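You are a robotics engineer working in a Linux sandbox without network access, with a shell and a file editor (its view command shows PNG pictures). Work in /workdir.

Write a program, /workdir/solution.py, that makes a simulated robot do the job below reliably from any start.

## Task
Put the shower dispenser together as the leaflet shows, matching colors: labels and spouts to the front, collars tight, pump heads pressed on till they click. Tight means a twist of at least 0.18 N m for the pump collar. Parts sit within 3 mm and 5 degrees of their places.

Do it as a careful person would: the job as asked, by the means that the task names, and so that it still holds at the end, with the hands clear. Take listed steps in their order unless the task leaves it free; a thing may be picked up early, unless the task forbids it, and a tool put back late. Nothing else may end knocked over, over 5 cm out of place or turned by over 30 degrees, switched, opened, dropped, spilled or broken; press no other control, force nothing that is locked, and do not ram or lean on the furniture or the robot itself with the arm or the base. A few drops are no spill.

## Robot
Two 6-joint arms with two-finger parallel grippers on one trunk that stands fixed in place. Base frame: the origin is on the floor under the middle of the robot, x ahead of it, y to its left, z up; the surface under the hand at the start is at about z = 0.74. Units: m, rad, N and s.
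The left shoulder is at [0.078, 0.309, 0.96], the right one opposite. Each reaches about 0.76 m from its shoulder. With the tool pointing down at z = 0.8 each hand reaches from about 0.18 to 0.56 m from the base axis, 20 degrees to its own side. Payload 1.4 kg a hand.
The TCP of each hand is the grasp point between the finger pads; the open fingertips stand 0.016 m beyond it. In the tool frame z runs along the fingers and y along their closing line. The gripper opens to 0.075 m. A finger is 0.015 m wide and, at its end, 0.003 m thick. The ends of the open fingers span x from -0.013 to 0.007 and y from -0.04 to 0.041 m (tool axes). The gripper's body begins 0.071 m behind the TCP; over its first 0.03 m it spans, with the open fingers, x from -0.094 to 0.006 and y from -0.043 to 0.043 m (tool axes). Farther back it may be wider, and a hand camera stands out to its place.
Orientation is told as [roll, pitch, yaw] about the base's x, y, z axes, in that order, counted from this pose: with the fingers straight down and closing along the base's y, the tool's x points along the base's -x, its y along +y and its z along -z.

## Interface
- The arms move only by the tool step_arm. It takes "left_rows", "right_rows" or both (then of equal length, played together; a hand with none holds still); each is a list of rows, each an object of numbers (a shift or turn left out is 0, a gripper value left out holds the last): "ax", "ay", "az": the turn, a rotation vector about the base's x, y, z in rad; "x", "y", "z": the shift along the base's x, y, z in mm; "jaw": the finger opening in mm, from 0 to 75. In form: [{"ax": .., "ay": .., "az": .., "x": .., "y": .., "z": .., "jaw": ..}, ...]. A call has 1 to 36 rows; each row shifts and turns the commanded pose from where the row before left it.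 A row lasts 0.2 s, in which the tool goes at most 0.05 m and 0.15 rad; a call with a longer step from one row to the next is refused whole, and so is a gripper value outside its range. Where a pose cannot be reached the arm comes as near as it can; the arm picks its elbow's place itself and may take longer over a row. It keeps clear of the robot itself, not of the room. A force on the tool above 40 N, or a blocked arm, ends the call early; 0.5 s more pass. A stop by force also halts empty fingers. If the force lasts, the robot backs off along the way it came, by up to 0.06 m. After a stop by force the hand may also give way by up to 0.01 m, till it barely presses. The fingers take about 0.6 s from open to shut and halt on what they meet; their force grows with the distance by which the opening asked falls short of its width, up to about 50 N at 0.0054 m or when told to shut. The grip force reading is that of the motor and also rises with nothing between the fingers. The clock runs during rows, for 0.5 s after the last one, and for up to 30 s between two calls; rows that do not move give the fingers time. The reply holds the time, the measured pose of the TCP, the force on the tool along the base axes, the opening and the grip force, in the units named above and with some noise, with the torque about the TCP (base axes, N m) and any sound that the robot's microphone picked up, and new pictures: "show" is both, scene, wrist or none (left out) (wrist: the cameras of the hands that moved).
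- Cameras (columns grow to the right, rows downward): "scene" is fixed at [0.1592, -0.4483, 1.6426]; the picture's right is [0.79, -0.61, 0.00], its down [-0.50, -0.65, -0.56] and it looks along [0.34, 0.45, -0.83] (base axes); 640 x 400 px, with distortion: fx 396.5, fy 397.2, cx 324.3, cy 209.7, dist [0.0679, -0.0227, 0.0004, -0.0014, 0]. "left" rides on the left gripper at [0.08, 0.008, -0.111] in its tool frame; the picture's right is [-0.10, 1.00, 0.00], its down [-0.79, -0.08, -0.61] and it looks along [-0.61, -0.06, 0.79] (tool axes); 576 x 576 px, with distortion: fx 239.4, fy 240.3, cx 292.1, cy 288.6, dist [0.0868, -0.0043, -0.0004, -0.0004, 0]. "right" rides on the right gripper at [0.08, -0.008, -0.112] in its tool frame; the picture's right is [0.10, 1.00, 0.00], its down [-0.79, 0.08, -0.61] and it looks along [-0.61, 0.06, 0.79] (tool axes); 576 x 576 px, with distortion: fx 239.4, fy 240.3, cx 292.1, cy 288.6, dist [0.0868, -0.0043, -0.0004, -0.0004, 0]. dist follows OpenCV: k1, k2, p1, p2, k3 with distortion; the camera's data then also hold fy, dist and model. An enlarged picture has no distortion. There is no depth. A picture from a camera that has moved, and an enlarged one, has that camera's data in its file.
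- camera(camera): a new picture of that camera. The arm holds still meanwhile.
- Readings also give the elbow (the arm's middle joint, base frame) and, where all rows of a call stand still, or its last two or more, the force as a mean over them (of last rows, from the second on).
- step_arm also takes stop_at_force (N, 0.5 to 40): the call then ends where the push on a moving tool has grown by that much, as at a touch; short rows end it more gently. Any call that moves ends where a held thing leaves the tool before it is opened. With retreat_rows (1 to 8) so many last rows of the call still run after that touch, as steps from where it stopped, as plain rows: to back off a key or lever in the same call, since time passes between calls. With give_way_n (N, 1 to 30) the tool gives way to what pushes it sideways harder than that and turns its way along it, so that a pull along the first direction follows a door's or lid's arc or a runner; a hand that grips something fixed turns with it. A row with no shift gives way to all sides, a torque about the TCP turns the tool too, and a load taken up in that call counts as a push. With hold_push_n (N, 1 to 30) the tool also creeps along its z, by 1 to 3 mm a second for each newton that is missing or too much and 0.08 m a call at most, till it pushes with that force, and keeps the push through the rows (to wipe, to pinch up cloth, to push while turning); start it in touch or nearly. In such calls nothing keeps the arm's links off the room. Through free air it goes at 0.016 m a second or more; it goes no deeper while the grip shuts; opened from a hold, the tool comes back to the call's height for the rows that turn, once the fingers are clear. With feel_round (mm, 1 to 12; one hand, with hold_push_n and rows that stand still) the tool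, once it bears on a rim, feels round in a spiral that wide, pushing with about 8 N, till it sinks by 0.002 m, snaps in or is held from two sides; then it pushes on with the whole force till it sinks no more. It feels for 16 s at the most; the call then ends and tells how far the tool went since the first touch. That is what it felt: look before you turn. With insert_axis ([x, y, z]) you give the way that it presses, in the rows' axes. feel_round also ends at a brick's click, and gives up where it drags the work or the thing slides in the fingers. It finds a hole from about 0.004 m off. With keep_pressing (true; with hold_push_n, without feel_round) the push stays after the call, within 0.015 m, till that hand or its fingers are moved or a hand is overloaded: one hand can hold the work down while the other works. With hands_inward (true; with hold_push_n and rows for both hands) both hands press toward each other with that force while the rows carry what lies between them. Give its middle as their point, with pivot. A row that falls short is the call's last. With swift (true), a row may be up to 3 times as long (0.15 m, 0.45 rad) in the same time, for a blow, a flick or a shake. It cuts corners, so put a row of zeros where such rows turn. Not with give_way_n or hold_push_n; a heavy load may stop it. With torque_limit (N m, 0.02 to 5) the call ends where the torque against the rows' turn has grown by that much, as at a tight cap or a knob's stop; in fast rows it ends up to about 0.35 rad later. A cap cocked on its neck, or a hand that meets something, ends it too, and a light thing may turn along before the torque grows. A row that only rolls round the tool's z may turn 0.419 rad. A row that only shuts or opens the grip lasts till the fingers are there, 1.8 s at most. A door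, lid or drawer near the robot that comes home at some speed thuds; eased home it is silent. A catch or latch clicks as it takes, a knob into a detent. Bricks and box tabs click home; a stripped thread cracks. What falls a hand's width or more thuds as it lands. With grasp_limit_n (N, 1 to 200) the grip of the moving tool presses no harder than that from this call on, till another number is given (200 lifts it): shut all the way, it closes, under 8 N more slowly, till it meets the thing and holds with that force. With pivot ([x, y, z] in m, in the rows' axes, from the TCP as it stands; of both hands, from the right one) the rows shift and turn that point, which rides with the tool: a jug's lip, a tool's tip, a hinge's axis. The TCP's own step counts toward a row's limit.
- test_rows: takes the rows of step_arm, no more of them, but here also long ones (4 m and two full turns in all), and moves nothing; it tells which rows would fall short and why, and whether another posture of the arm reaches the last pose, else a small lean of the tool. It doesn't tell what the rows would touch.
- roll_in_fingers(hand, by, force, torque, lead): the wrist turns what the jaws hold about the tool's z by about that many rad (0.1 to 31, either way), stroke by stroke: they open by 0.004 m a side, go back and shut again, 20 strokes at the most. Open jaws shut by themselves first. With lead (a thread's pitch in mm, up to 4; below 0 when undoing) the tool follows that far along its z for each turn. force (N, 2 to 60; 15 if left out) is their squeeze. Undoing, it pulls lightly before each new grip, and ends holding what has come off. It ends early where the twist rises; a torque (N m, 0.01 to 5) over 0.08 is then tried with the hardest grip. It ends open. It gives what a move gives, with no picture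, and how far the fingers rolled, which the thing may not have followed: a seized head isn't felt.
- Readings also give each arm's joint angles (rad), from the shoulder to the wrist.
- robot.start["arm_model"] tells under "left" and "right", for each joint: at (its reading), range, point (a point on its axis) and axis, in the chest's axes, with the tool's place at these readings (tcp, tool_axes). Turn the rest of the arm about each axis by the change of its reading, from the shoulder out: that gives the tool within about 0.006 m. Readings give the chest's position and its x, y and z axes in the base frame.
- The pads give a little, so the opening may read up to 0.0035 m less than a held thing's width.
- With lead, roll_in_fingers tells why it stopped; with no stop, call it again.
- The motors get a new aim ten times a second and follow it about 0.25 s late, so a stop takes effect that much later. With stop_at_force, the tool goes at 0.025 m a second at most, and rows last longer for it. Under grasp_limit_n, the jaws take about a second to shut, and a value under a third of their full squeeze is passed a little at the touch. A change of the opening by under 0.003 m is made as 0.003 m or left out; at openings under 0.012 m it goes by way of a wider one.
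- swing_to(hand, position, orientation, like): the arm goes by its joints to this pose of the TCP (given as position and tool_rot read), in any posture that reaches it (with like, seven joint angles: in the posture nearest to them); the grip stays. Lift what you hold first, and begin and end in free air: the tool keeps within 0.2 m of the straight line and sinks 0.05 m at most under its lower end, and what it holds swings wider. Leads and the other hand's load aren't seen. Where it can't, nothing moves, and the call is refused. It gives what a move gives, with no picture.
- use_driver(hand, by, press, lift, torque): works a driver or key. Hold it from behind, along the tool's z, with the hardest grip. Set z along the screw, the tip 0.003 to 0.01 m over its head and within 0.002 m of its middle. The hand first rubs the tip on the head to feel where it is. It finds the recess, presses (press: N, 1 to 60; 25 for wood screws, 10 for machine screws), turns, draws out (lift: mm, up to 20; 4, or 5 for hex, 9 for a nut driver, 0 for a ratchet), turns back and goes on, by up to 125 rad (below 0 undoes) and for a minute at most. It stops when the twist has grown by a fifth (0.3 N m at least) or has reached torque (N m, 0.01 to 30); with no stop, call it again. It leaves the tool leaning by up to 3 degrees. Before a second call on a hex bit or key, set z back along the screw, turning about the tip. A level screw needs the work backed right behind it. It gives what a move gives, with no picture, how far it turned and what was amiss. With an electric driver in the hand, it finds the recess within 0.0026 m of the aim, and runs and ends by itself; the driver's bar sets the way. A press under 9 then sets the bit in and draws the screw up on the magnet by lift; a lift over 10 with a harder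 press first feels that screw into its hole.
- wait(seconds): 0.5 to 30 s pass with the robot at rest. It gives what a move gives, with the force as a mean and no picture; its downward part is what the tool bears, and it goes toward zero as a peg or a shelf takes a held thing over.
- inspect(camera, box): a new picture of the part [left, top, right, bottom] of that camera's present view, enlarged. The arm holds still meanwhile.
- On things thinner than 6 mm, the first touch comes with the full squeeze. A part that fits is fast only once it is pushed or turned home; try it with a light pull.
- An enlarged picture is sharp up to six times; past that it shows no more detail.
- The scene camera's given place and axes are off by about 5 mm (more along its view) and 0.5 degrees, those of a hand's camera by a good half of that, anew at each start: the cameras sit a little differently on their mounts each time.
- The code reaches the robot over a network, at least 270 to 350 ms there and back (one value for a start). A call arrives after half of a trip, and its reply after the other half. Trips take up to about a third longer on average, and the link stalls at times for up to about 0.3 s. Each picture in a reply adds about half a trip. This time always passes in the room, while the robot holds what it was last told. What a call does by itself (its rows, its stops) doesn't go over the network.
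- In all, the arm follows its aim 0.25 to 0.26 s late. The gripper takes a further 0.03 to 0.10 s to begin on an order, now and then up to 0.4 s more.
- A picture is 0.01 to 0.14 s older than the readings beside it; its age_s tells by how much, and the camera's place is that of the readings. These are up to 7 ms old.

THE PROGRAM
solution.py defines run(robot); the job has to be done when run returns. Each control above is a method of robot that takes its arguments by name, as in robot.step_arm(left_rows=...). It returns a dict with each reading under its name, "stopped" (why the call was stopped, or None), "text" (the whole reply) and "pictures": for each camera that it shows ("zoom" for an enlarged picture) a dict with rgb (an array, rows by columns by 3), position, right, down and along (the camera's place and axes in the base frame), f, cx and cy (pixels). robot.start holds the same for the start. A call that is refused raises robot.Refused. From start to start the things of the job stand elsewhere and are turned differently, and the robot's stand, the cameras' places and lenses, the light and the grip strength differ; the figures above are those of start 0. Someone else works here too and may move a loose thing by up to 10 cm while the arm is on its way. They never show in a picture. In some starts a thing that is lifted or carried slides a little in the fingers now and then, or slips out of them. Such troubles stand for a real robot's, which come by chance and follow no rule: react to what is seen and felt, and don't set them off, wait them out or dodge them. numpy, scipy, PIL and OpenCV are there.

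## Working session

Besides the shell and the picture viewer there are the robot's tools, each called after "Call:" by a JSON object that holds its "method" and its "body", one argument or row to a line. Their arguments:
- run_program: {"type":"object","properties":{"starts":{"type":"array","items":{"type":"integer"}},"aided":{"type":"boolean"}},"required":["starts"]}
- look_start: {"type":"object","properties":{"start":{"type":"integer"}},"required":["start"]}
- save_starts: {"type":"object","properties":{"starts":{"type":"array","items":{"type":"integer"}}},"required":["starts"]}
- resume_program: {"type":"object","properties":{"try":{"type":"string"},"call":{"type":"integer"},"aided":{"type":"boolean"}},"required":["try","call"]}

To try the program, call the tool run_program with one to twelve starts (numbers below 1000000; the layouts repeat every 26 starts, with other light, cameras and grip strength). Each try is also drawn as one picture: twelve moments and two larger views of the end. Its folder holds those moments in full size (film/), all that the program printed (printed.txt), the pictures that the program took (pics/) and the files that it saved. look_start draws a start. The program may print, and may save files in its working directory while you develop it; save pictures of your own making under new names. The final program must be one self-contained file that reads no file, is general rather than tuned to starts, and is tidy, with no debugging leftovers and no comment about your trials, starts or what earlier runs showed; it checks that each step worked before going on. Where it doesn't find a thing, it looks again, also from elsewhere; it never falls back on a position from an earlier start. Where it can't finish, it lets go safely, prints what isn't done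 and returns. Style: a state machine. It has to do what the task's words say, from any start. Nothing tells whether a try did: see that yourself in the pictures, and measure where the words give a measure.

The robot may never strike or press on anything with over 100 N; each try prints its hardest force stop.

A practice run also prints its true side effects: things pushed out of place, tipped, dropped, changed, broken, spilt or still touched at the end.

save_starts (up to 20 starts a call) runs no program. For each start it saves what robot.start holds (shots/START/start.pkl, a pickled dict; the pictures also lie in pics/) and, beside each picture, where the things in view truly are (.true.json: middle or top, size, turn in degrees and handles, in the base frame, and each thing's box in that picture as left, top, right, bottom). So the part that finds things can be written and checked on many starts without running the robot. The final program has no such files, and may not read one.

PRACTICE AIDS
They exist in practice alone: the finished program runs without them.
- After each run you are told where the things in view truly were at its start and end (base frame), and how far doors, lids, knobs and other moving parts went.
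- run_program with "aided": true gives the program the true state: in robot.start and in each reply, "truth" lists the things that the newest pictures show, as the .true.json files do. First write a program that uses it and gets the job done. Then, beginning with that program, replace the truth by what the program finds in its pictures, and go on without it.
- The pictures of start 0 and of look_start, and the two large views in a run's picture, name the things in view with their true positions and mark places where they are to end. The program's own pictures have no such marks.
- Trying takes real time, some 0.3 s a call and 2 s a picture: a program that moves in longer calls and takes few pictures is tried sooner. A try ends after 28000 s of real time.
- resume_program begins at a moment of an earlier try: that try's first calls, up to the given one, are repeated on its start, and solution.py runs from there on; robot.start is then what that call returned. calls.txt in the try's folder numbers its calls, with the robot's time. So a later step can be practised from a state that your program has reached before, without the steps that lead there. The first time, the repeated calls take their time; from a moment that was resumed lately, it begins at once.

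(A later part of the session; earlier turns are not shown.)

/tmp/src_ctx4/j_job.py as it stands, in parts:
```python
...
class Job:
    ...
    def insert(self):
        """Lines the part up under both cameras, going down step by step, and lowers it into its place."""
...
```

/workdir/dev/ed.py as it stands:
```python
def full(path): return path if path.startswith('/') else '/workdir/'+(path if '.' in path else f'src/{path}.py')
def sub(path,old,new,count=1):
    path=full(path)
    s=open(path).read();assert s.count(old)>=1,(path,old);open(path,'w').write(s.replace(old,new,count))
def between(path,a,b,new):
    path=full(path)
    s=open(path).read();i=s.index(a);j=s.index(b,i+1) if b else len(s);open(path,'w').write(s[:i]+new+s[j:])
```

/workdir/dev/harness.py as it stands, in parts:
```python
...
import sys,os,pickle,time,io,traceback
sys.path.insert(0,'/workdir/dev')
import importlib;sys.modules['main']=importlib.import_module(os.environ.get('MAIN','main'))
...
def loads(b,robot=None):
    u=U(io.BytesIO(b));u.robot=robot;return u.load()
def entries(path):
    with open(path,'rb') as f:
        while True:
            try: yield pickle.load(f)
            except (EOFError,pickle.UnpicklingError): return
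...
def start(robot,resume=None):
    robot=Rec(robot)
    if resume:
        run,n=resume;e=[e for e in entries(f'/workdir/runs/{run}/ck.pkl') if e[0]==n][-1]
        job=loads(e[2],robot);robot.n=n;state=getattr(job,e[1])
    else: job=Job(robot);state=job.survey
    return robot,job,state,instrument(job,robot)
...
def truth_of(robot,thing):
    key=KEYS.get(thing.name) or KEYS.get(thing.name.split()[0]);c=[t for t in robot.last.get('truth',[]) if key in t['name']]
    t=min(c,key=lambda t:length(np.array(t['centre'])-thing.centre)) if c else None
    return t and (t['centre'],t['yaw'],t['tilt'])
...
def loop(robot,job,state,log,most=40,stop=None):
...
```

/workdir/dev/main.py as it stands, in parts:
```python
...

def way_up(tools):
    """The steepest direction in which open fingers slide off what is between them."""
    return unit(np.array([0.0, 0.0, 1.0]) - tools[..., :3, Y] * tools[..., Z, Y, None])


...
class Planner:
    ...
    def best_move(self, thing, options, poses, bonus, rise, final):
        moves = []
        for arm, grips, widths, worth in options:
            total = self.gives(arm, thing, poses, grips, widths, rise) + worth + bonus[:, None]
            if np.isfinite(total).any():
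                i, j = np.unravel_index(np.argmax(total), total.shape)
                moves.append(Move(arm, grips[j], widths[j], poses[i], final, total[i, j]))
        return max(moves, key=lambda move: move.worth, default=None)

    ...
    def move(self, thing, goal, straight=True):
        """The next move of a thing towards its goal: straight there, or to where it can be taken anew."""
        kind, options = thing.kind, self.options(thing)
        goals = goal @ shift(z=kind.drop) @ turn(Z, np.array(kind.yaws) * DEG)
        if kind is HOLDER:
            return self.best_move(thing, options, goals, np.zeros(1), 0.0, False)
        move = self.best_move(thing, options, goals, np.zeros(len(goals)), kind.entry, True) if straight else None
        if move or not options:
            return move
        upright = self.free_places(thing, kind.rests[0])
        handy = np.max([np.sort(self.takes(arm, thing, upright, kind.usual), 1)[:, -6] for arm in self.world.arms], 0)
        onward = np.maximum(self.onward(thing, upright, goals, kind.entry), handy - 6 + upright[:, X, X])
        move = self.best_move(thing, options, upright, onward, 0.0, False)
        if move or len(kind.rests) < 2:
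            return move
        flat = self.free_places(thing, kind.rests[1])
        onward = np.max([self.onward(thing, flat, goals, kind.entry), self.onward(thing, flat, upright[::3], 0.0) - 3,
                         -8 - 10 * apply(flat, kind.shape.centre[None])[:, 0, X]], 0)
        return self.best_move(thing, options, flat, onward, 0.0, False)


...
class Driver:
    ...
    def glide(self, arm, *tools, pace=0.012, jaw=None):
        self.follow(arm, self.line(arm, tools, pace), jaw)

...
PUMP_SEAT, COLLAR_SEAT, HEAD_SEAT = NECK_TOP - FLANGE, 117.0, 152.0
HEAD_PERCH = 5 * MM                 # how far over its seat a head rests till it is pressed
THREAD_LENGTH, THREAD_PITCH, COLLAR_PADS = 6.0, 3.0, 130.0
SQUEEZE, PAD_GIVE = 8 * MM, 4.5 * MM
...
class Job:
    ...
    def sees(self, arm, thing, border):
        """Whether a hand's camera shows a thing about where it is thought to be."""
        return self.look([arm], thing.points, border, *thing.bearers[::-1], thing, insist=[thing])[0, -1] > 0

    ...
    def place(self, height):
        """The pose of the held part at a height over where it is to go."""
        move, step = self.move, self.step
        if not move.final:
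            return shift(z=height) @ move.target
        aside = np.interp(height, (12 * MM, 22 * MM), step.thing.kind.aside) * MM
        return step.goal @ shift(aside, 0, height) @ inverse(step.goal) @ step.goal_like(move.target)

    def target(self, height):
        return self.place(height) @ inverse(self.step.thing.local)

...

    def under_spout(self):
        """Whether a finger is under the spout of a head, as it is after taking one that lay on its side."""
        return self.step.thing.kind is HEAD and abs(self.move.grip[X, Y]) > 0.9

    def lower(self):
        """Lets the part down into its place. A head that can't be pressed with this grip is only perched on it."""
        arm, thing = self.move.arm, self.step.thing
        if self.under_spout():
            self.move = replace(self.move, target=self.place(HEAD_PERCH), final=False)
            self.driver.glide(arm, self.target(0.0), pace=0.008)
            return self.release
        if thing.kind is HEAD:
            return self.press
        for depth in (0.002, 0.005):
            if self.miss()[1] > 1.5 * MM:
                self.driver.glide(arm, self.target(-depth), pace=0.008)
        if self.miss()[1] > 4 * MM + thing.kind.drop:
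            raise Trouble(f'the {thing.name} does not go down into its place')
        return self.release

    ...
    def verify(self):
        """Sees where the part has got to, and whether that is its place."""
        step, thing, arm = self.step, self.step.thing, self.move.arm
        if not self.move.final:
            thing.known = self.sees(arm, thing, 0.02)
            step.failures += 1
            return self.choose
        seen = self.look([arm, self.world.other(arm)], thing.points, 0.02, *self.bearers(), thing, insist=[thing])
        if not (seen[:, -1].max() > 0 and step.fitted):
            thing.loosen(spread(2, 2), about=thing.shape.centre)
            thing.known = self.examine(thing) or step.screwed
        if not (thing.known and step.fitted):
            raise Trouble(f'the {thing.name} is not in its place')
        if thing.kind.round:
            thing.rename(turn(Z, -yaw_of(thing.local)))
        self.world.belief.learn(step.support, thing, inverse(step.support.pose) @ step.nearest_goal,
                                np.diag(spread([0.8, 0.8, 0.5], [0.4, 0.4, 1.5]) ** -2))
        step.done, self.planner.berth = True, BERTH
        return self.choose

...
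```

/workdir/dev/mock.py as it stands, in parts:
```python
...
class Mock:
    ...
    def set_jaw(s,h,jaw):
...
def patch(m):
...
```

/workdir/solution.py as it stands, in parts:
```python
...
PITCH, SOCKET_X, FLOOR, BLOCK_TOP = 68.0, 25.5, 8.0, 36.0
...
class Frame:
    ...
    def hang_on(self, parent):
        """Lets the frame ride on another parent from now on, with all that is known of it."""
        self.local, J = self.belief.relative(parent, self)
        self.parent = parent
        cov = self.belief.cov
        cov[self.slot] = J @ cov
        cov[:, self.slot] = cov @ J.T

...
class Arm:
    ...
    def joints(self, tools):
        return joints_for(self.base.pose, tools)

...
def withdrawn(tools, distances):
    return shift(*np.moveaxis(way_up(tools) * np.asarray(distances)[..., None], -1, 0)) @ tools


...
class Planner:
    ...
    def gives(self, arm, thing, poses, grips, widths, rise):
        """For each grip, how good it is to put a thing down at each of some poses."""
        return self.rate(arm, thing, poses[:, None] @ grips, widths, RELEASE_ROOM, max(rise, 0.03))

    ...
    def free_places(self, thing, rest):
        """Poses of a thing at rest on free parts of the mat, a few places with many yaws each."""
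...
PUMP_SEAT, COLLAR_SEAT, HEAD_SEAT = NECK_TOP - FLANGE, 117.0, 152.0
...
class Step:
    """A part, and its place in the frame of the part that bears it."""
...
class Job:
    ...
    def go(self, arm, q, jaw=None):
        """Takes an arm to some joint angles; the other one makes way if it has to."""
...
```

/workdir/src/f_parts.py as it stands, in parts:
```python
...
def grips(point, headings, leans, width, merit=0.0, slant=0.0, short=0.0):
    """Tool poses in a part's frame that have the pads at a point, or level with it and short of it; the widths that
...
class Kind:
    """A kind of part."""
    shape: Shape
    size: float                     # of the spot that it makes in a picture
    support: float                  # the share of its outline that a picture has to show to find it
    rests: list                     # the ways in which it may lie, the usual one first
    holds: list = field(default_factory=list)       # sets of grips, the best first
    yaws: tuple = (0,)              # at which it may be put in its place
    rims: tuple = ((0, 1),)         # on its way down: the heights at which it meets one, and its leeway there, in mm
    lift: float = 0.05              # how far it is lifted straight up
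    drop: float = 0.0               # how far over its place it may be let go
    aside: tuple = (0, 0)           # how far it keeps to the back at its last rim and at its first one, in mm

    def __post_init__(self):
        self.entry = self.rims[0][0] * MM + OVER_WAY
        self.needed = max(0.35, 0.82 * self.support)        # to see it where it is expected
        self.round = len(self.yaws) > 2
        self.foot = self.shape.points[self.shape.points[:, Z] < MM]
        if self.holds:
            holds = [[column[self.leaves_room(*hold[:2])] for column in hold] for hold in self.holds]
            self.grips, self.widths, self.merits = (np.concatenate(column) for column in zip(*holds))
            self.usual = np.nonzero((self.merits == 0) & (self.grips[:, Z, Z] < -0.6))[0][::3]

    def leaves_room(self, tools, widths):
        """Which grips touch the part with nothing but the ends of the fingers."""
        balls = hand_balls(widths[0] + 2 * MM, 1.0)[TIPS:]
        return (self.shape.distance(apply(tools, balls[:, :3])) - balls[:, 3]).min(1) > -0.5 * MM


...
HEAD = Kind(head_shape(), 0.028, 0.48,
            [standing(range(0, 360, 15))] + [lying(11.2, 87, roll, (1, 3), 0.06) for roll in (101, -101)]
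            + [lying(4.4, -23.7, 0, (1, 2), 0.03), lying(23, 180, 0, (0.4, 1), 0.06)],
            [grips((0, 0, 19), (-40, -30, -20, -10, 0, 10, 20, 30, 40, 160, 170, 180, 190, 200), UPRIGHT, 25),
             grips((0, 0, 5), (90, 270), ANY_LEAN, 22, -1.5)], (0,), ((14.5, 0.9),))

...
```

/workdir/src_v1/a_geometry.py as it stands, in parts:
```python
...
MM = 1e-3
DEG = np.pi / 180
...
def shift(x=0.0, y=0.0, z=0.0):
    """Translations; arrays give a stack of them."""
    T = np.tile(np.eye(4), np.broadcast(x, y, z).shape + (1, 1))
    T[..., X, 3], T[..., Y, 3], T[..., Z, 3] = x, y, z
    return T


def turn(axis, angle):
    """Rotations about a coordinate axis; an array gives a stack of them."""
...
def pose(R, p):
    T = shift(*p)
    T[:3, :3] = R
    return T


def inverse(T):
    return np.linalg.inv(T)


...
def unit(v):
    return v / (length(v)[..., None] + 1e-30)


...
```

```bash
cd /workdir; cat > /tmp/e2.py <<'EOF'
import sys;sys.path.insert(0,'/workdir/dev')
from ed import *
sub('f_parts','''at its first one, in mm

''','''at its first one, in mm
    tilts: tuple = (0,)             # about its x axis, from which it drops onto its foot

''')
sub('f_parts',"(0,), ((14.5, 0.9),))","(0,), ((14.5, 0.9),), tilts=(0, 18, -18, 26, -26))")
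sub('h_planner','''def way_up(tools):''','''def under_spout(thing, grips):
    """Which grips have a finger under a head's spout: they take one that lies on its side, but can't press it on."""
    return (np.abs(grips[..., X, Y]) > 0.9) & (thing.kind is HEAD)


def way_up(tools):''')
sub('h_planner','''            if np.isfinite(total).any():''','''            total[:, under_spout(thing, grips) & final] = -np.inf
            if np.isfinite(total).any():''')
between('h_planner','''        move = self.best_move(thing, options, upright, onward, 0.0, False)''','''        flat = self.free''','''        for tilt in np.array(kind.tilts) * DEG:
            on_edge = shift(z=kind.foot[:, Y].max() * np.sin(abs(tilt))) @ turn(X, tilt)
            move = move or self.best_move(thing, options, upright @ on_edge, onward, 0.0, False)
        if move or len(kind.rests) < 2:
            return move
''')
sub('j_job','''HEAD_PERCH = 5 * MM                 # how far over its seat a head rests till it is pressed
''','')
between('j_job','''    def under_spout(self):''','''        if thing.kind is HEAD:
            return self.press
        for depth''','''    def lower(self):
        """Lets the part down into its place."""
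        arm, thing = self.move.arm, self.step.thing
''')
sub('j_job','''        if self.under_spout():
            driver.glide(arm, arm.pose @ shift(z=-0.026))
''','''        if under_spout(thing, move.grip) and thing.tilt < 45 * DEG:
            driver.glide(arm, shift(*-0.025 * unit(arm.pose[:3, Z] * [1, 1, 0])) @ arm.pose, pace=0.008)
            thing.known = False
''')
sub('j_job','''            thing.known = self.sees(arm, thing, 0.02)
            step.failures += 1''','''            thing.known = thing.known and self.sees(arm, thing, 0.02)
            step.failures += 1''')
EOF
python3 /tmp/e2.py; grep -n "replace" src/*.py; ./build.sh; cat > /tmp/h2.py <<'EOF'
import sys;sys.path.insert(0,'/workdir/dev')
from harness import *
for n,name,b in entries('/workdir/runs/026_start79/ck.pkl'):
    if name in('carry','approach') and n<900:
        job=loads(b,None);t=job.step.thing;t0=time.process_time();m=job.planner.move(t,job.step.goal)
        print(n,name,m and (m.arm.name,m.final,'tilt %.0f lean %.0f'%(np.degrees(np.arccos(m.target[2,2])),np.degrees(np.arccos(-(m.target@m.grip)[2,2]))),m.target[:3,3],m.grip[:3,0],m.worth),'%.1fs'%(time.process_time()-t0))
EOF
python3 /tmp/h2.py; sed -n 1,25p src/a_geometry.py
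```

```text
src/a_geometry.py:9:from dataclasses import dataclass, field, replace
784 approach ('left', False, 'tilt 18 lean 50', array([0.39, 0.17, 0.75]), array([ 0.  ,  0.38, -0.92]), np.float64(8.925236354362585)) 2.5s
797 carry ('left', False, 'tilt 18 lean 52', array([0.39, 0.17, 0.75]), array([ 0.01,  0.34, -0.94]), np.float64(8.105840297389657)) 2.6s
806 approach ('left', False, 'tilt 18 lean 50', array([0.39, 0.17, 0.75]), array([ 0.  ,  0.38, -0.92]), np.float64(9.017907166029088)) 2.5s
818 carry ('left', False, 'tilt 26 lean 48', array([0.39, 0.17, 0.75]), array([-0.01,  0.28, -0.96]), np.float64(8.36788157698754)) 2.6s
825 approach ('left', False, 'tilt 87 lean 12', array([0.35, 0.24, 0.76]), array([ 0.  ,  0.13, -0.99]), np.float64(6.058527906448992)) 2.9s
837 carry ('left', False, 'tilt 87 lean 11', array([0.35, 0.24, 0.76]), array([-0.  ,  0.12, -0.99]), np.float64(5.5018002374764485)) 3.2s
844 approach ('left', False, 'tilt 18 lean 42', array([0.38, 0.18, 0.75]), array([ 0.  ,  0.5 , -0.87]), np.float64(8.682583334994634)) 2.8s
856 carry ('left', False, 'tilt 87 lean 11', array([0.35, 0.24, 0.76]), array([-0.01,  0.11, -0.99]), np.float64(5.408390383527214)) 3.2s
863 approach ('left', False, 'tilt 87 lean 12', array([0.35, 0.24, 0.76]), array([ 0.  ,  0.13, -0.99]), np.float64(6.05093800724449)) 3.1s
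875 carry ('left', False, 'tilt 26 lean 56', array([0.39, 0.17, 0.75]), array([-0.02,  0.15, -0.99]), np.float64(7.49816957637494)) 2.8s
882 approach ('left', False, 'tilt 18 lean 50', array([0.39, 0.17, 0.75]), array([ 0.  ,  0.38, -0.92]), np.float64(9.007320223982056)) 3.0s
894 carry ('left', False, 'tilt 18 lean 52', array([0.39, 0.17, 0.75]), array([ 0.  ,  0.34, -0.94]), np.float64(7.844737433400729)) 2.7s
"""Puts the shower dispenser together.

The readings of the arms are some degrees off and their joints stick, so the program keeps one joint estimate of
the arms' errors and of all parts. Every picture corrects it by matching the parts' outlines. A state machine takes
the parts through the leaflet's steps and checks each of them before it goes on.

Units are m, rad and N; shapes are given in mm. A pose is a 4 x 4 matrix, a twist is (shift, turn).
"""
from dataclasses import dataclass, field, replace
from functools import lru_cache
from itertools import permutations

import cv2
import numpy as np
from scipy.spatial.transform import Rotation

MM = 1e-3
DEG = np.pi / 180
X, Y, Z = 0, 1, 2
TABLE, MAT = 0.740, 0.748


# ------------------------------------------------------------------------------------------------- rigid motions

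def shift(x=0.0, y=0.0, z=0.0):
```

```bash
cd /workdir; sed -i 's/from dataclasses import dataclass, field, replace/from dataclasses import dataclass, field/' src/a_geometry.py; ./build.sh; cat > dev/side.py <<'EOF'
import sys;sys.path.insert(0,'/workdir/dev')
from harness import *
import resource
# practice: lays heads on their sides, then lets the machine stand them up again
def run(robot):
    robot,job,state,log=start(robot)
    loop(robot,job,state,log,most=4,stop=lambda job,state: bool(job.stages))
    w,d,p=job.world,job.driver,job.planner;seed=int(os.getcwd().split('start')[-1])
    for k in range(2):
        head=w.heads[(seed+k)%3];step=Step(head,w.holder,shift(SOCKET_X*MM,0,(FLOOR+HEAD_SEAT)*MM));job.stages=[[step]];job.troubles=0
        loop(robot,job,job.choose,log,most=3,stop=lambda job,state: state.__name__=='carry')
        arm=job.move.arm
        if not arm.held: break
        up=p.free_places(head,HEAD.rests[0]);sign=(1,-1)[(seed//3+k)%2]
        poses=shift(z=.034)@up[:60]@turn(X,sign*58*DEG);g=inverse(head.local)
        worth=p.gives(arm,head,poses,g[None],np.array([arm.width]),0.)[:,0]
        if not np.isfinite(worth).any(): log('NO TUMBLE');break
        T=poses[np.argmax(worth+np.random.default_rng(seed+k).uniform(0,1,len(worth)))]
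        try:
            job.go(arm,arm.joints(T@g));head.hang_on(Room);arm.held=None;d.set_jaw(arm,.06);head.known=False
            d.glide(arm,withdrawn(arm.pose,.05))
        except Trouble as t: log('stop',t)
        log('LET GO',head.name,head.centre,truth_of(robot,head));job.move=None
        def stop(job,state):
            if state.__name__=='choose': log('STATE',head.known,'%.0f'%np.degrees(head.tilt),truth_of(robot,head))
            return state.__name__=='approach' and job.move.final or step.failures>4 or robot.n>190
        loop(robot,job,job.choose,log,most=4,stop=stop)
        print(head.name,'failures',step.failures,'tilt %.0f'%np.degrees(head.tilt),truth_of(robot,head),robot.n)
        if robot.n>115 or arm.held: break
    print('rss',resource.getrusage(resource.RUSAGE_SELF).ru_maxrss//1024)
EOF
cp dev/side.py solution.py; cat > /tmp/m1.py <<'EOF'
import sys,os;sys.path.insert(0,'/workdir/dev')
import mock,side
os.makedirs('/tmp/x_start4',exist_ok=True);os.chdir('/tmp/x_start4')
m=mock.Mock(4);mock.patch(m)
import rec;rec.pack=lambda r:{}
side.run(m);print(m.hits)
EOF
time python3 /tmp/m1.py; grep "==\|STATE\|LET\|TROU\|NO " /tmp/x_start4/log.txt | head -50
```

```text
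purple head failures 1 tilt 0 None 53
orange head failures 1 tilt 0 None 83
rss 249
{}
0 0 == survey   cpu 1
18 0 == choose   cpu 2
18 0 == choose   cpu 2
18 0 == approach purple head left lean 29 head 41  cpu 2
21 0 == grasp purple head left lean 36 head 2  cpu 2
27 44 == carry purple head left lean 36 head 2  cpu 2
30 54 LET GO purple head [0.38 0.01 0.79] None
30 54 == choose purple head  cpu 3
30 54 STATE False 58 None
33 54 == choose purple head  cpu 3
33 54 STATE True 90 None
33 54 == approach purple head left lean 21 head -20 STAGE cpu 6
35 54 == grasp purple head left lean 45 head -90 STAGE cpu 6
44 75 == carry purple head left lean 45 head -90 STAGE cpu 6
45 82 == put_down purple head left lean 27 head -150 STAGE cpu 9
47 85 == release purple head left lean 26 head -150 STAGE cpu 9
50 90 == verify purple head left lean 26 head -150 STAGE cpu 9
50 90 == choose purple head left lean 26 head -150 STAGE cpu 9
50 90 STATE False 18 None
53 90 == choose purple head left lean 12 head 0 STAGE cpu 10
53 90 STATE True 0 None
53 90 == approach purple head left lean 12 head 0  cpu 10
53 90 == choose purple head left lean 12 head 0  cpu 10
53 90 == approach orange head left lean 12 head 0  cpu 10
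56 90 == grasp orange head left lean 36 head -77  cpu 10
62 110 == carry orange head left lean 36 head -78  cpu 10
65 122 LET GO orange head [0.43 0.23 0.79] None
65 122 == choose orange head  cpu 10
65 122 STATE False 58 None
67 122 == choose orange head  cpu 11
67 122 STATE True 90 None
67 122 == approach orange head left lean 21 head -20 STAGE cpu 14
69 122 == grasp orange head left lean 23 head -110 STAGE cpu 14
75 135 == carry orange head left lean 22 head -110 STAGE cpu 14
76 145 == put_down orange head left lean 50 head 9 STAGE cpu 17
78 148 == release orange head left lean 50 head 9 STAGE cpu 17
81 153 == verify orange head left lean 49 head 9 STAGE cpu 17
81 153 == choose orange head left lean 49 head 9 STAGE cpu 17
81 153 STATE False 18 None
83 153 == choose orange head left lean 21 head -10 STAGE cpu 17
83 153 STATE True 0 None
83 153 == approach orange head left lean 21 head -10  cpu 17
real	0m17.627s
user	0m17.048s
sys	0m0.535s
```

Call:
{"method": "run_program", "body": {
  "starts": [0,2,4,7,14,21],
  "aided": true
}}

```text
start 0: the program ran to its end; ended at 135 s after 63 calls; force stops 0; side effects: none; picture: runs/027_start0/film.png
truly, at the start (base frame, m): square shampoo bottle middle [0.536, 0.308, 0.812], turned 41.0 degrees; dip tube pump middle [0.658, -0.23, 0.831], turned -90.0 degrees; square conditioner bottle middle [0.563, 0.21, 0.812], turned 172.0 degrees; dip tube pump middle [0.658, -0.28, 0.831], turned -90.0 degrees; square body wash bottle middle [0.664, 0.173, 0.812], turned 139.0 degrees; dip tube pump middle [0.658, -0.33, 0.831], turned -90.0 degrees; bamboo neck yoke middle [0.453, -0.275, 0.763], turned -90.0 degrees; long drip trough middle [0.431, 0.025, 0.755], turned 127.0 degrees; pump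 collar middle [0.553, -0.21, 0.757], turned -90.0 degrees; teal pump head middle [0.463, 0.294, 0.759], turned 178.0 degrees; pump collar middle [0.553, -0.275, 0.757], turned -90.0 degrees; purple pump head middle [0.432, 0.151, 0.759], turned -110.0 degrees; pump collar middle [0.553, -0.34, 0.757], turned -90.0 degrees; orange pump head middle [0.431, 0.225, 0.759], turned -90.0 degrees; dispenser board middle [0.548, -0.02, 0.803], turned -90.0 degrees; bamboo dispenser holder middle [0.593, -0.02, 0.766], turned -90.0 degrees
truly, at the end (base frame, m): square shampoo bottle middle [0.536, 0.308, 0.812], turned 41.0 degrees; dip tube pump middle [0.658, -0.23, 0.831], turned -90.0 degrees; square conditioner bottle middle [0.563, 0.21, 0.812], turned 172.0 degrees; dip tube pump middle [0.658, -0.28, 0.831], turned -90.0 degrees; square body wash bottle middle [0.664, 0.173, 0.812], turned 139.0 degrees; dip tube pump middle [0.658, -0.33, 0.831], turned -90.0 degrees; bamboo neck yoke middle [0.453, -0.275, 0.763], turned -90.0 degrees; long drip trough middle [0.431, 0.025, 0.755], turned 127.0 degrees; pump collar middle [0.553, -0.21, 0.757], turned -90.0 degrees; teal pump head middle [0.43, -0.111, 0.759], turned -178.0 degrees; pump collar middle [0.553, -0.275, 0.757], turned -90.0 degrees; purple pump head middle [0.439, 0.321, 0.759], turned 9.0 degrees; pump collar middle [0.553, -0.34, 0.757], turned -90.0 degrees; orange pump head middle [0.431, 0.225, 0.759], turned -90.0 degrees; lavender guest soap middle [0.817, 0.33, 0.759], turned -86.0 degrees; bamboo dispenser holder middle [0.593, -0.02, 0.766], turned -90.0 degrees
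teal head failures 0 tilt 0 ([0.43, -0.111, 0.759], -178.0, 0) 32
purple head failures 1 tilt 0 ([0.439, 0.321, 0.759], 9.0, 0) 63
rss 215

start 2: the program ran to its end; ended at 77 s after 39 calls; force stops 0; side effects: sd head teal is still touched; picture: runs/027_start2/film.png
truly, at the start (base frame, m): square shampoo bottle middle [0.425, 0.417, 0.812], turned -150.0 degrees; dip tube pump middle [0.558, -0.08, 0.831], turned -90.0 degrees; square conditioner bottle middle [0.666, 0.451, 0.785], turned -89.0 degrees; dip tube pump middle [0.558, -0.13, 0.831], turned -90.0 degrees; square body wash bottle middle [0.513, 0.298, 0.812], turned 3.0 degrees; dip tube pump middle [0.558, -0.18, 0.831], turned -90.0 degrees; bamboo neck yoke middle [0.353, -0.125, 0.763], turned -90.0 degrees; long drip trough middle [0.333, 0.13, 0.755], turned -90.0 degrees; pump collar middle [0.453, -0.06, 0.757], turned -90.0 degrees; teal pump head middle [0.332, 0.446, 0.759], turned -75.0 degrees; pump collar middle [0.453, -0.125, 0.757], turned -90.0 degrees; purple pump head middle [0.332, 0.301, 0.759], turned -110.0 degrees; pump collar middle [0.435, -0.173, 0.757], turned -10.0 degrees; orange pump head middle [0.331, 0.375, 0.759], turned -90.0 degrees; dispenser board middle [0.448, 0.13, 0.803], turned -90.0 degrees; bamboo dispenser holder middle [0.493, 0.13, 0.766], turned -90.0 degrees
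truly, at the end (base frame, m): square shampoo bottle middle [0.425, 0.417, 0.812], turned -150.0 degrees; dip tube pump middle [0.558, -0.08, 0.831], turned -90.0 degrees; square conditioner bottle middle [0.666, 0.451, 0.785], turned -89.0 degrees; dip tube pump middle [0.558, -0.13, 0.831], turned -90.0 degrees; square body wash bottle middle [0.514, 0.298, 0.812], turned 5.0 degrees; dip tube pump middle [0.558, -0.18, 0.831], turned -90.0 degrees; bamboo neck yoke middle [0.353, -0.125, 0.763], turned -90.0 degrees; long drip trough middle [0.333, 0.13, 0.755], turned -90.0 degrees; pump collar middle [0.453, -0.06, 0.757], turned -90.0 degrees; teal pump head middle [0.332, 0.446, 0.81], turned -75.0 degrees; pump collar middle [0.453, -0.125, 0.757], turned -90.0 degrees; purple pump head middle [0.332, 0.301, 0.759], turned -110.0 degrees; pump collar middle [0.435, -0.173, 0.757], turned -10.0 degrees; orange pump head middle [0.342, 0.359, 0.756], turned -56.0 degrees; bamboo dispenser holder middle [0.493, 0.13, 0.766], turned -90.0 degrees; dispenser board middle [0.448, 0.13, 0.803], turned -90.0 degrees
orange head failures 0 tilt 22 ([0.342, 0.359, 0.756], -56.0, 23) 31
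rss 156

start 4: the program ran to its end; ended at 42 s after 21 calls; force stops 0; side effects: sd head purple is still touched; picture: runs/027_start4/film.png
truly, at the start (base frame, m): square shampoo bottle middle [0.495, 0.406, 0.812], turned -115.0 degrees; dip tube pump middle [0.608, -0.13, 0.831], turned -90.0 degrees; square conditioner bottle middle [0.622, 0.363, 0.812], turned -117.0 degrees; dip tube pump middle [0.608, -0.18, 0.831], turned -90.0 degrees; square body wash bottle middle [0.596, 0.253, 0.812], turned -86.0 degrees; dip tube pump middle [0.608, -0.23, 0.831], turned -90.0 degrees; bamboo neck yoke middle [0.403, -0.175, 0.763], turned -90.0 degrees; long drip trough middle [0.42, 0.106, 0.755], turned 106.0 degrees; pump collar middle [0.503, -0.11, 0.757], turned -90.0 degrees; teal pump head middle [0.382, 0.396, 0.759], turned -75.0 degrees; pump collar middle [0.503, -0.175, 0.757], turned -90.0 degrees; purple pump head middle [0.389, 0.256, 0.759], turned 24.0 degrees; pump collar middle [0.503, -0.24, 0.757], turned -90.0 degrees; orange pump head middle [0.381, 0.325, 0.759], turned -90.0 degrees; dispenser board middle [0.498, 0.08, 0.803], turned -90.0 degrees; bamboo dispenser holder middle [0.542, 0.08, 0.766], turned -90.0 degrees
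truly, at the end (base frame, m): square shampoo bottle middle [0.495, 0.406, 0.812], turned -115.0 degrees; dip tube pump middle [0.608, -0.13, 0.831], turned -90.0 degrees; square conditioner bottle middle [0.622, 0.363, 0.812], turned -117.0 degrees; dip tube pump middle [0.608, -0.18, 0.831], turned -90.0 degrees; square body wash bottle middle [0.596, 0.253, 0.812], turned -86.0 degrees; dip tube pump middle [0.608, -0.23, 0.831], turned -90.0 degrees; bamboo neck yoke middle [0.403, -0.175, 0.763], turned -90.0 degrees; long drip trough middle [0.42, 0.106, 0.755], turned 106.0 degrees; pump collar middle [0.503, -0.11, 0.757], turned -90.0 degrees; teal pump head middle [0.382, 0.396, 0.759], turned -75.0 degrees; pump collar middle [0.503, -0.175, 0.757], turned -90.0 degrees; purple pump head middle [0.389, 0.255, 0.808], turned 24.0 degrees; pump collar middle [0.503, -0.24, 0.757], turned -90.0 degrees; orange pump head middle [0.381, 0.325, 0.759], turned -90.0 degrees; dispenser board middle [0.498, 0.08, 0.803], turned -90.0 degrees; bamboo dispenser holder middle [0.542, 0.08, 0.766], turned -90.0 degrees
rss 155

start 7: the program ran to its end; ended at 109 s after 45 calls; force stops 0; side effects: none; picture: runs/027_start7/film.png
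truly, at the start (base frame, m): square shampoo bottle middle [0.38, 0.159, 0.812], turned -104.0 degrees; dip tube pump middle [0.508, -0.23, 0.831], turned -90.0 degrees; square conditioner bottle middle [0.542, 0.267, 0.812], turned 58.0 degrees; dip tube pump middle [0.508, -0.28, 0.831], turned -90.0 degrees; square body wash bottle middle [0.538, 0.134, 0.812], turned -4.0 degrees; dip tube pump middle [0.508, -0.33, 0.831], turned -90.0 degrees; bamboo neck yoke middle [0.303, -0.275, 0.763], turned -90.0 degrees; long drip trough middle [0.258, 0.011, 0.755], turned 97.0 degrees; pump collar middle [0.396, -0.217, 0.757], turned -135.0 degrees; teal pump head middle [0.282, 0.296, 0.759], turned -75.0 degrees; pump collar middle [0.403, -0.275, 0.757], turned -90.0 degrees; purple pump head middle [0.282, 0.151, 0.759], turned -110.0 degrees; pump collar middle [0.403, -0.34, 0.757], turned -90.0 degrees; orange pump head middle [0.281, 0.225, 0.759], turned -90.0 degrees; dispenser board middle [0.398, -0.02, 0.803], turned -90.0 degrees; bamboo dispenser holder middle [0.443, -0.02, 0.766], turned -90.0 degrees
truly, at the end (base frame, m): square shampoo bottle middle [0.38, 0.159, 0.812], turned -102.0 degrees; dip tube pump middle [0.508, -0.23, 0.831], turned -90.0 degrees; square conditioner bottle middle [0.542, 0.267, 0.812], turned 58.0 degrees; dip tube pump middle [0.508, -0.28, 0.831], turned -90.0 degrees; square body wash bottle middle [0.538, 0.134, 0.812], turned -4.0 degrees; dip tube pump middle [0.508, -0.33, 0.831], turned -90.0 degrees; bamboo neck yoke middle [0.303, -0.275, 0.763], turned -90.0 degrees; long drip trough middle [0.258, 0.011, 0.755], turned 97.0 degrees; pump collar middle [0.396, -0.217, 0.757], turned -135.0 degrees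; teal pump head middle [0.282, 0.296, 0.759], turned -75.0 degrees; pump collar middle [0.403, -0.275, 0.757], turned -90.0 degrees; purple pump head middle [0.282, 0.151, 0.759], turned -110.0 degrees; pump collar middle [0.403, -0.34, 0.757], turned -90.0 degrees; orange pump head middle [0.281, 0.225, 0.759], turned -90.0 degrees; dispenser board middle [0.398, -0.02, 0.803], turned -90.0 degrees; bamboo dispenser holder middle [0.443, -0.02, 0.766], turned -90.0 degrees
23 grasp the right arm was stopped: right hand out of reach, approached as far as the arm can
32 grasp the right arm was stopped: right hand out of reach, approached as far as the arm can
39 approach the right arm was stopped: right hand out of reach, approached as far as the arm can
45 grasp the right arm was stopped: right hand out of reach, approached as far as the arm can
rss 165

start 14: the program ran to its end; ended at 209 s after 99 calls; force stops 0; side effects: none; picture: runs/027_start14/film.png
truly, at the start (base frame, m): square shampoo bottle middle [0.476, 0.278, 0.812], turned 87.0 degrees; dip tube pump middle [0.608, -0.13, 0.831], turned -90.0 degrees; square conditioner bottle middle [0.726, 0.363, 0.766], turned 61.0 degrees; dip tube pump middle [0.608, -0.18, 0.831], turned -90.0 degrees; square body wash bottle middle [0.512, 0.382, 0.812], turned -34.0 degrees; dip tube pump middle [0.608, -0.23, 0.831], turned -90.0 degrees; bamboo neck yoke middle [0.403, -0.175, 0.763], turned -90.0 degrees; long drip trough middle [0.382, 0.118, 0.755], turned -95.0 degrees; pump collar middle [0.503, -0.11, 0.757], turned -90.0 degrees; teal pump head middle [0.382, 0.396, 0.759], turned -75.0 degrees; pump collar middle [0.503, -0.175, 0.757], turned -90.0 degrees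; purple pump head middle [0.382, 0.251, 0.759], turned -110.0 degrees; pump collar middle [0.503, -0.24, 0.757], turned -90.0 degrees; orange pump head middle [0.381, 0.325, 0.759], turned -90.0 degrees; dispenser board middle [0.498, 0.08, 0.803], turned -90.0 degrees; bamboo dispenser holder middle [0.542, 0.08, 0.766], turned -90.0 degrees
truly, at the end (base frame, m): square shampoo bottle middle [0.476, 0.278, 0.812], turned 87.0 degrees; dip tube pump middle [0.608, -0.13, 0.831], turned -90.0 degrees; square conditioner bottle middle [0.726, 0.363, 0.766], turned 61.0 degrees; dip tube pump middle [0.608, -0.18, 0.831], turned -90.0 degrees; square body wash bottle middle [0.512, 0.382, 0.812], turned -34.0 degrees; dip tube pump middle [0.608, -0.23, 0.831], turned -90.0 degrees; bamboo neck yoke middle [0.403, -0.175, 0.763], turned -90.0 degrees; long drip trough middle [0.382, 0.118, 0.755], turned -95.0 degrees; pump collar middle [0.503, -0.11, 0.757], turned -90.0 degrees; teal pump head middle [0.377, 0.363, 0.759], turned -48.0 degrees; pump collar middle [0.503, -0.175, 0.757], turned -90.0 degrees; purple pump head middle [0.382, 0.251, 0.759], turned -110.0 degrees; pump collar middle [0.503, -0.24, 0.757], turned -90.0 degrees; orange pump head middle [0.416, -0.019, 0.759], turned -70.0 degrees; dispenser board middle [0.498, 0.08, 0.803], turned -90.0 degrees; bamboo dispenser holder middle [0.543, 0.08, 0.766], turned -90.0 degrees
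orange head failures 1 tilt 0 ([0.416, -0.019, 0.759], -70.0, 0) 47
teal head failures 2 tilt 0 ([0.377, 0.363, 0.759], -48.0, 0) 99
rss 243

start 21: the program ran to its end; ended at 82 s after 36 calls; force stops 0; side effects: sd head purple is still touched; picture: runs/027_start21/film.png
truly, at the start (base frame, m): square shampoo bottle middle [0.438, 0.165, 0.812], turned -78.0 degrees; dip tube pump middle [0.558, -0.28, 0.831], turned -90.0 degrees; square conditioner bottle middle [0.643, 0.227, 0.808], turned -46.0 degrees; dip tube pump middle [0.558, -0.33, 0.831], turned -90.0 degrees; square body wash bottle middle [0.525, 0.134, 0.812], turned -80.0 degrees; dip tube pump middle [0.558, -0.38, 0.831], turned -90.0 degrees; bamboo neck yoke middle [0.353, -0.325, 0.763], turned -90.0 degrees; long drip trough middle [0.314, -0.111, 0.755], turned -104.0 degrees; pump collar middle [0.453, -0.26, 0.757], turned -90.0 degrees; teal pump head middle [0.332, 0.246, 0.759], turned -75.0 degrees; pump collar middle [0.453, -0.325, 0.757], turned -90.0 degrees; purple pump head middle [0.351, 0.066, 0.759], turned 102.0 degrees; pump collar middle [0.451, -0.38, 0.757], turned 13.0 degrees; orange pump head middle [0.359, 0.182, 0.759], turned -52.0 degrees; dispenser board middle [0.448, -0.07, 0.803], turned -90.0 degrees; bamboo dispenser holder middle [0.493, -0.07, 0.766], turned -90.0 degrees
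truly, at the end (base frame, m): square shampoo bottle middle [0.438, 0.165, 0.812], turned -78.0 degrees; dip tube pump middle [0.558, -0.28, 0.831], turned -90.0 degrees; square conditioner bottle middle [0.643, 0.227, 0.808], turned -46.0 degrees; dip tube pump middle [0.558, -0.33, 0.831], turned -90.0 degrees; square body wash bottle middle [0.525, 0.134, 0.812], turned -80.0 degrees; dip tube pump middle [0.558, -0.38, 0.831], turned -90.0 degrees; bamboo neck yoke middle [0.353, -0.325, 0.763], turned -90.0 degrees; long drip trough middle [0.314, -0.111, 0.755], turned -104.0 degrees; pump collar middle [0.453, -0.26, 0.757], turned -90.0 degrees; teal pump head middle [0.364, -0.174, 0.756], turned -47.0 degrees; pump collar middle [0.453, -0.325, 0.757], turned -90.0 degrees; purple pump head middle [0.352, 0.066, 0.806], turned 102.0 degrees; pump collar middle [0.451, -0.38, 0.757], turned 13.0 degrees; orange pump head middle [0.359, 0.182, 0.759], turned -52.0 degrees; dispenser board middle [0.448, -0.07, 0.803], turned -90.0 degrees; bamboo dispenser holder middle [0.492, -0.07, 0.766], turned -90.0 degrees
teal head failures 0 tilt 23 ([0.364, -0.174, 0.756], -47.0, 23) 28
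rss 289
```

```bash
cd /workdir; cp dev/main.py solution.py; for s in 0 14 7; do echo "--- $s"; grep "==\|STATE\|LET\|TROU\|NO \|settle" runs/027_start$s/log.txt | cut -c1-150 | sed 's/ cpu.*//'; done; python3 - <<'EOF'
import sys;sys.path.insert(0,'/workdir/dev')
from harness import *
for n,name,kw,r,_ in entries('/workdir/runs/027_start7/rec.pkl'):
    if name=='step_arm' and ('out of reach' in r['text']):
        print(n,len(kw['right_rows']),[l[:330] for l in r['text'].split('\n') if 'reach' in l or l.startswith(('right_pos','right_joint','right_tool','right_elb'))])
EOF
```

```text
--- 0
0 0 == survey  
17 0 == choose  
17 0 == choose  
17 0 == approach teal head left lean 28 head -1 STAGE
19 0 == grasp teal head left lean 1 head -112 STAGE
23 49   settle 2 calls [-0.51  0.49 -0.39]
26 49 == carry teal head left lean 1 head -113 STAGE
29 61 LET GO teal head [ 0.42 -0.11  0.79] ([0.43, -0.111, 0.759], -178.0, 0)
29 61 == choose teal head 
29 61 STATE False 58 ([0.43, -0.111, 0.759], -178.0, 0)
32 61 == choose teal head 
32 61 STATE True 0 ([0.43, -0.111, 0.759], -178.0, 0)
32 61 == approach teal head right lean 21 head 20 
32 61 == choose teal head right lean 21 head 20 
32 61 == approach purple head right lean 21 head 20 
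36 61 == grasp purple head right lean 48 head 20 
39 85   settle 1 calls [0.46 0.49 1.24]
42 85 == carry purple head right lean 48 head 20 
45 98 LET GO purple head [0.45 0.14 0.79] ([0.473, 0.134, 0.756], 11.0, 23)
45 98 == choose purple head 
45 98 STATE False 58 ([0.473, 0.134, 0.756], 11.0, 23)
48 98 == choose purple head 
48 98 STATE True 24 ([0.473, 0.134, 0.756], 11.0, 23)
48 98 == approach purple head left lean 20 head -20 STAGE
50 98 == grasp purple head left lean 6 head -88 STAGE
54 120   settle 2 calls [-0.36  0.25 -0.8 ]
57 120 == carry purple head left lean 7 head -89 STAGE
58 129 == put_down purple head left lean 16 head -89 STAGE
60 131 == release purple head left lean 16 head -89 STAGE
62 134 == verify purple head left lean 16 head -88 STAGE
63 134 == choose purple head left lean 16 head -88 STAGE
63 134 STATE True 0 ([0.439, 0.321, 0.759], 9.0, 0)
63 134 == approach purple head left lean 16 head -88 
--- 14
0 0 == survey  
17 0 == choose  
17 0 == choose  
17 0 == approach orange head left lean 28 head 40 
20 0 == grasp orange head left lean 36 head -9 
24 53   settle 2 calls [1.66 0.66 0.17]
27 53 == carry orange head left lean 36 head -9 
30 64 LET GO orange head [0.37 0.32 0.79] ([0.372, 0.312, 0.756], -83.0, 23)
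30 64 == choose orange head 
30 64 STATE False 58 ([0.372, 0.312, 0.756], -83.0, 23)
32 64 == choose orange head 
32 64 STATE True 22 ([0.372, 0.312, 0.756], -83.0, 23)
32 64 == approach orange head left lean 21 head -20 STAGE
34 64 == grasp orange head left lean 27 head -11 STAGE
37 80   settle 1 calls [-0.21 -1.47  0.89]
40 80 == carry orange head left lean 28 head -11 STAGE
42 94 == put_down orange head left lean 7 head -1 STAGE
44 96 == release orange head left lean 7 head -0 STAGE
46 99 == verify orange head left lean 6 head -0 STAGE
47 99 == choose orange head left lean 6 head -1 STAGE
47 99 STATE True 0 ([0.416, -0.019, 0.759], -70.0, 0)
47 99 == approach orange head left lean 6 head -1 
47 99 == choose orange head left lean 6 head -1 
47 99 == approach teal head left lean 6 head -1 
51 99 == grasp teal head left lean 35 head 6 
53 99   settle 0 calls [-1.33 -0.26  1.29]
56 99 == carry teal head left lean 35 head 5 
59 124 LET GO teal head [0.42 0.44 0.79] ([0.439, 0.416, 0.757], -25.0, 84)
59 124 == choose teal head 
59 124 STATE False 58 ([0.439, 0.416, 0.757], -25.0, 84)
61 124 == choose teal head 
61 124 STATE True 83 ([0.439, 0.416, 0.757], -25.0, 84)
61 124 == approach teal head left lean 21 head -10 STAGE
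63 124 == grasp teal head left lean 12 head 92 STAGE
70 148   settle 5 calls [-0.71  1.13  3.6 ]
73 148 == carry teal head left lean 11 head 94 STAGE
74 162 == put_down teal head left lean 13 head -98 STAGE
76 164 == release teal head left lean 13 head -98 STAGE
78 167 == verify teal head left lean 14 head -98 STAGE
79 167 == choose teal head left lean 14 head -98 STAGE
79 167 STATE True 86 ([0.379, 0.361, 0.757], 142.0, 84)
79 167 == approach teal head left lean 14 head -98 STAGE
81 167 == grasp teal head left lean 21 head 80 STAGE
88 186   settle 5 calls [ 2.47 -1.65  9.58]
91 186 == carry teal head left lean 22 head 82 STAGE
92 198 == put_down teal head left lean 48 head -48 STAGE
94 201 == release teal head left lean 59 head -48 STAGE
97 206 == verify teal head left lean 59 head -49 STAGE
97 206 == choose teal head left lean 59 head -49 STAGE
97 206 STATE False 15 ([0.377, 0.363, 0.759], -48.0, 0)
99 206 == choose teal head left lean 21 head -9 STAGE
99 206 STATE True 0 ([0.377, 0.363, 0.759], -48.0, 0)
99 206 == approach teal head left lean 21 head -9 
--- 7
0 0 == survey  
18 0 == choose  
18 0 == choose  
18 0 == approach purple head right lean 22 head 10 
21 0 == grasp purple head right lean 23 head 9 
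23 52 TROUBLE the right arm was stopped: right hand out of reach, approached as far as the arm can
23 52 == recover purple head right lean 24 head 9 
25 57 == choose purple head right lean 23 head 9 
25 57 == approach purple head right lean 23 head 9 
30 57 == grasp purple head right lean 24 head 10 
32 77 TROUBLE the right arm was stopped: right hand out of reach, approached as far as the arm can
32 77 == recover purple head right lean 23 head 10 
34 81 == choose purple head right lean 23 head 10 
34 81 == approach purple head right lean 23 head 10 
39 100 TROUBLE the right arm was stopped: right hand out of reach, approached as far as the arm can
39 100 == recover purple head right lean 30 head 17 
41 103 == choose purple head right lean 29 head 17 
41 103 == approach purple head right lean 29 head 17 
43 103 == grasp purple head right lean 23 head 10 
45 109 TROUBLE the right arm was stopped: right hand out of reach, approached as far as the arm can
22 5 ['right_position: [0.3041, 0.137, 0.7924]', 'right_tool_rot: [0.0, -0.384, 0.133]', 'right_joint angles: [1.096, 0.937, 0.0, 1.201, 0.778, 1.885, 0.929]', 'right_elbow: [0.166, -0.0929, 1.1159]', "right hand out of reach, approached as far as the arm can: row 4 (row 4: the arm would meet the robot's body; short by 0.004 m and 0.0 rad)"]
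23 4 ['right_position: [0.304, 0.137, 0.7924]', 'right_tool_rot: [-0.002, -0.384, 0.133]', 'right_joint angles: [1.096, 0.937, 0.0, 1.201, 0.778, 1.885, 0.929]', 'right_elbow: [0.166, -0.0929, 1.1159]', "right hand out of reach, approached as far as the arm can: row 1 (row 1: the arm would meet the robot's body; short by 0.008 m and 0.017 rad)"]
31 4 ['right_position: [0.3008, 0.1364, 0.7928]', 'right_tool_rot: [-0.014, -0.384, 0.142]', 'right_joint angles: [1.105, 0.937, 0.0, 1.199, 0.791, 1.89, 0.93]', 'right_elbow: [0.1651, -0.0921, 1.116]', "right hand out of reach, approached as far as the arm can: row 2 (row 2: the arm would meet the robot's body; short by 0.005 m and 0.0 rad)"]
38 20 ['right_position: [0.3037, 0.1334, 0.8038]', 'right_tool_rot: [0.0, -0.484, 0.306]', 'right_joint angles: [1.114, 0.819, 0.0, 1.396, 0.578, 1.913, 0.749]', 'right_elbow: [0.1541, -0.109, 1.1401]', "right hand out of reach, approached as far as the arm can: row 20 (row 20: the arm would meet the robot's body; short by 0.006 m and 0.0 rad)"]
44 5 ['right_position: [0.2984, 0.1374, 0.7961]', 'right_tool_rot: [-0.009, -0.381, 0.143]', 'right_joint angles: [1.108, 0.929, 0.0, 1.201, 0.794, 1.885, 0.932]', 'right_elbow: [0.1631, -0.0929, 1.1178]', "right hand out of reach, approached as far as the arm can: row 3 (row 3: the arm would meet the robot's body; short by 0.006 m and 0.0 rad)"]
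```

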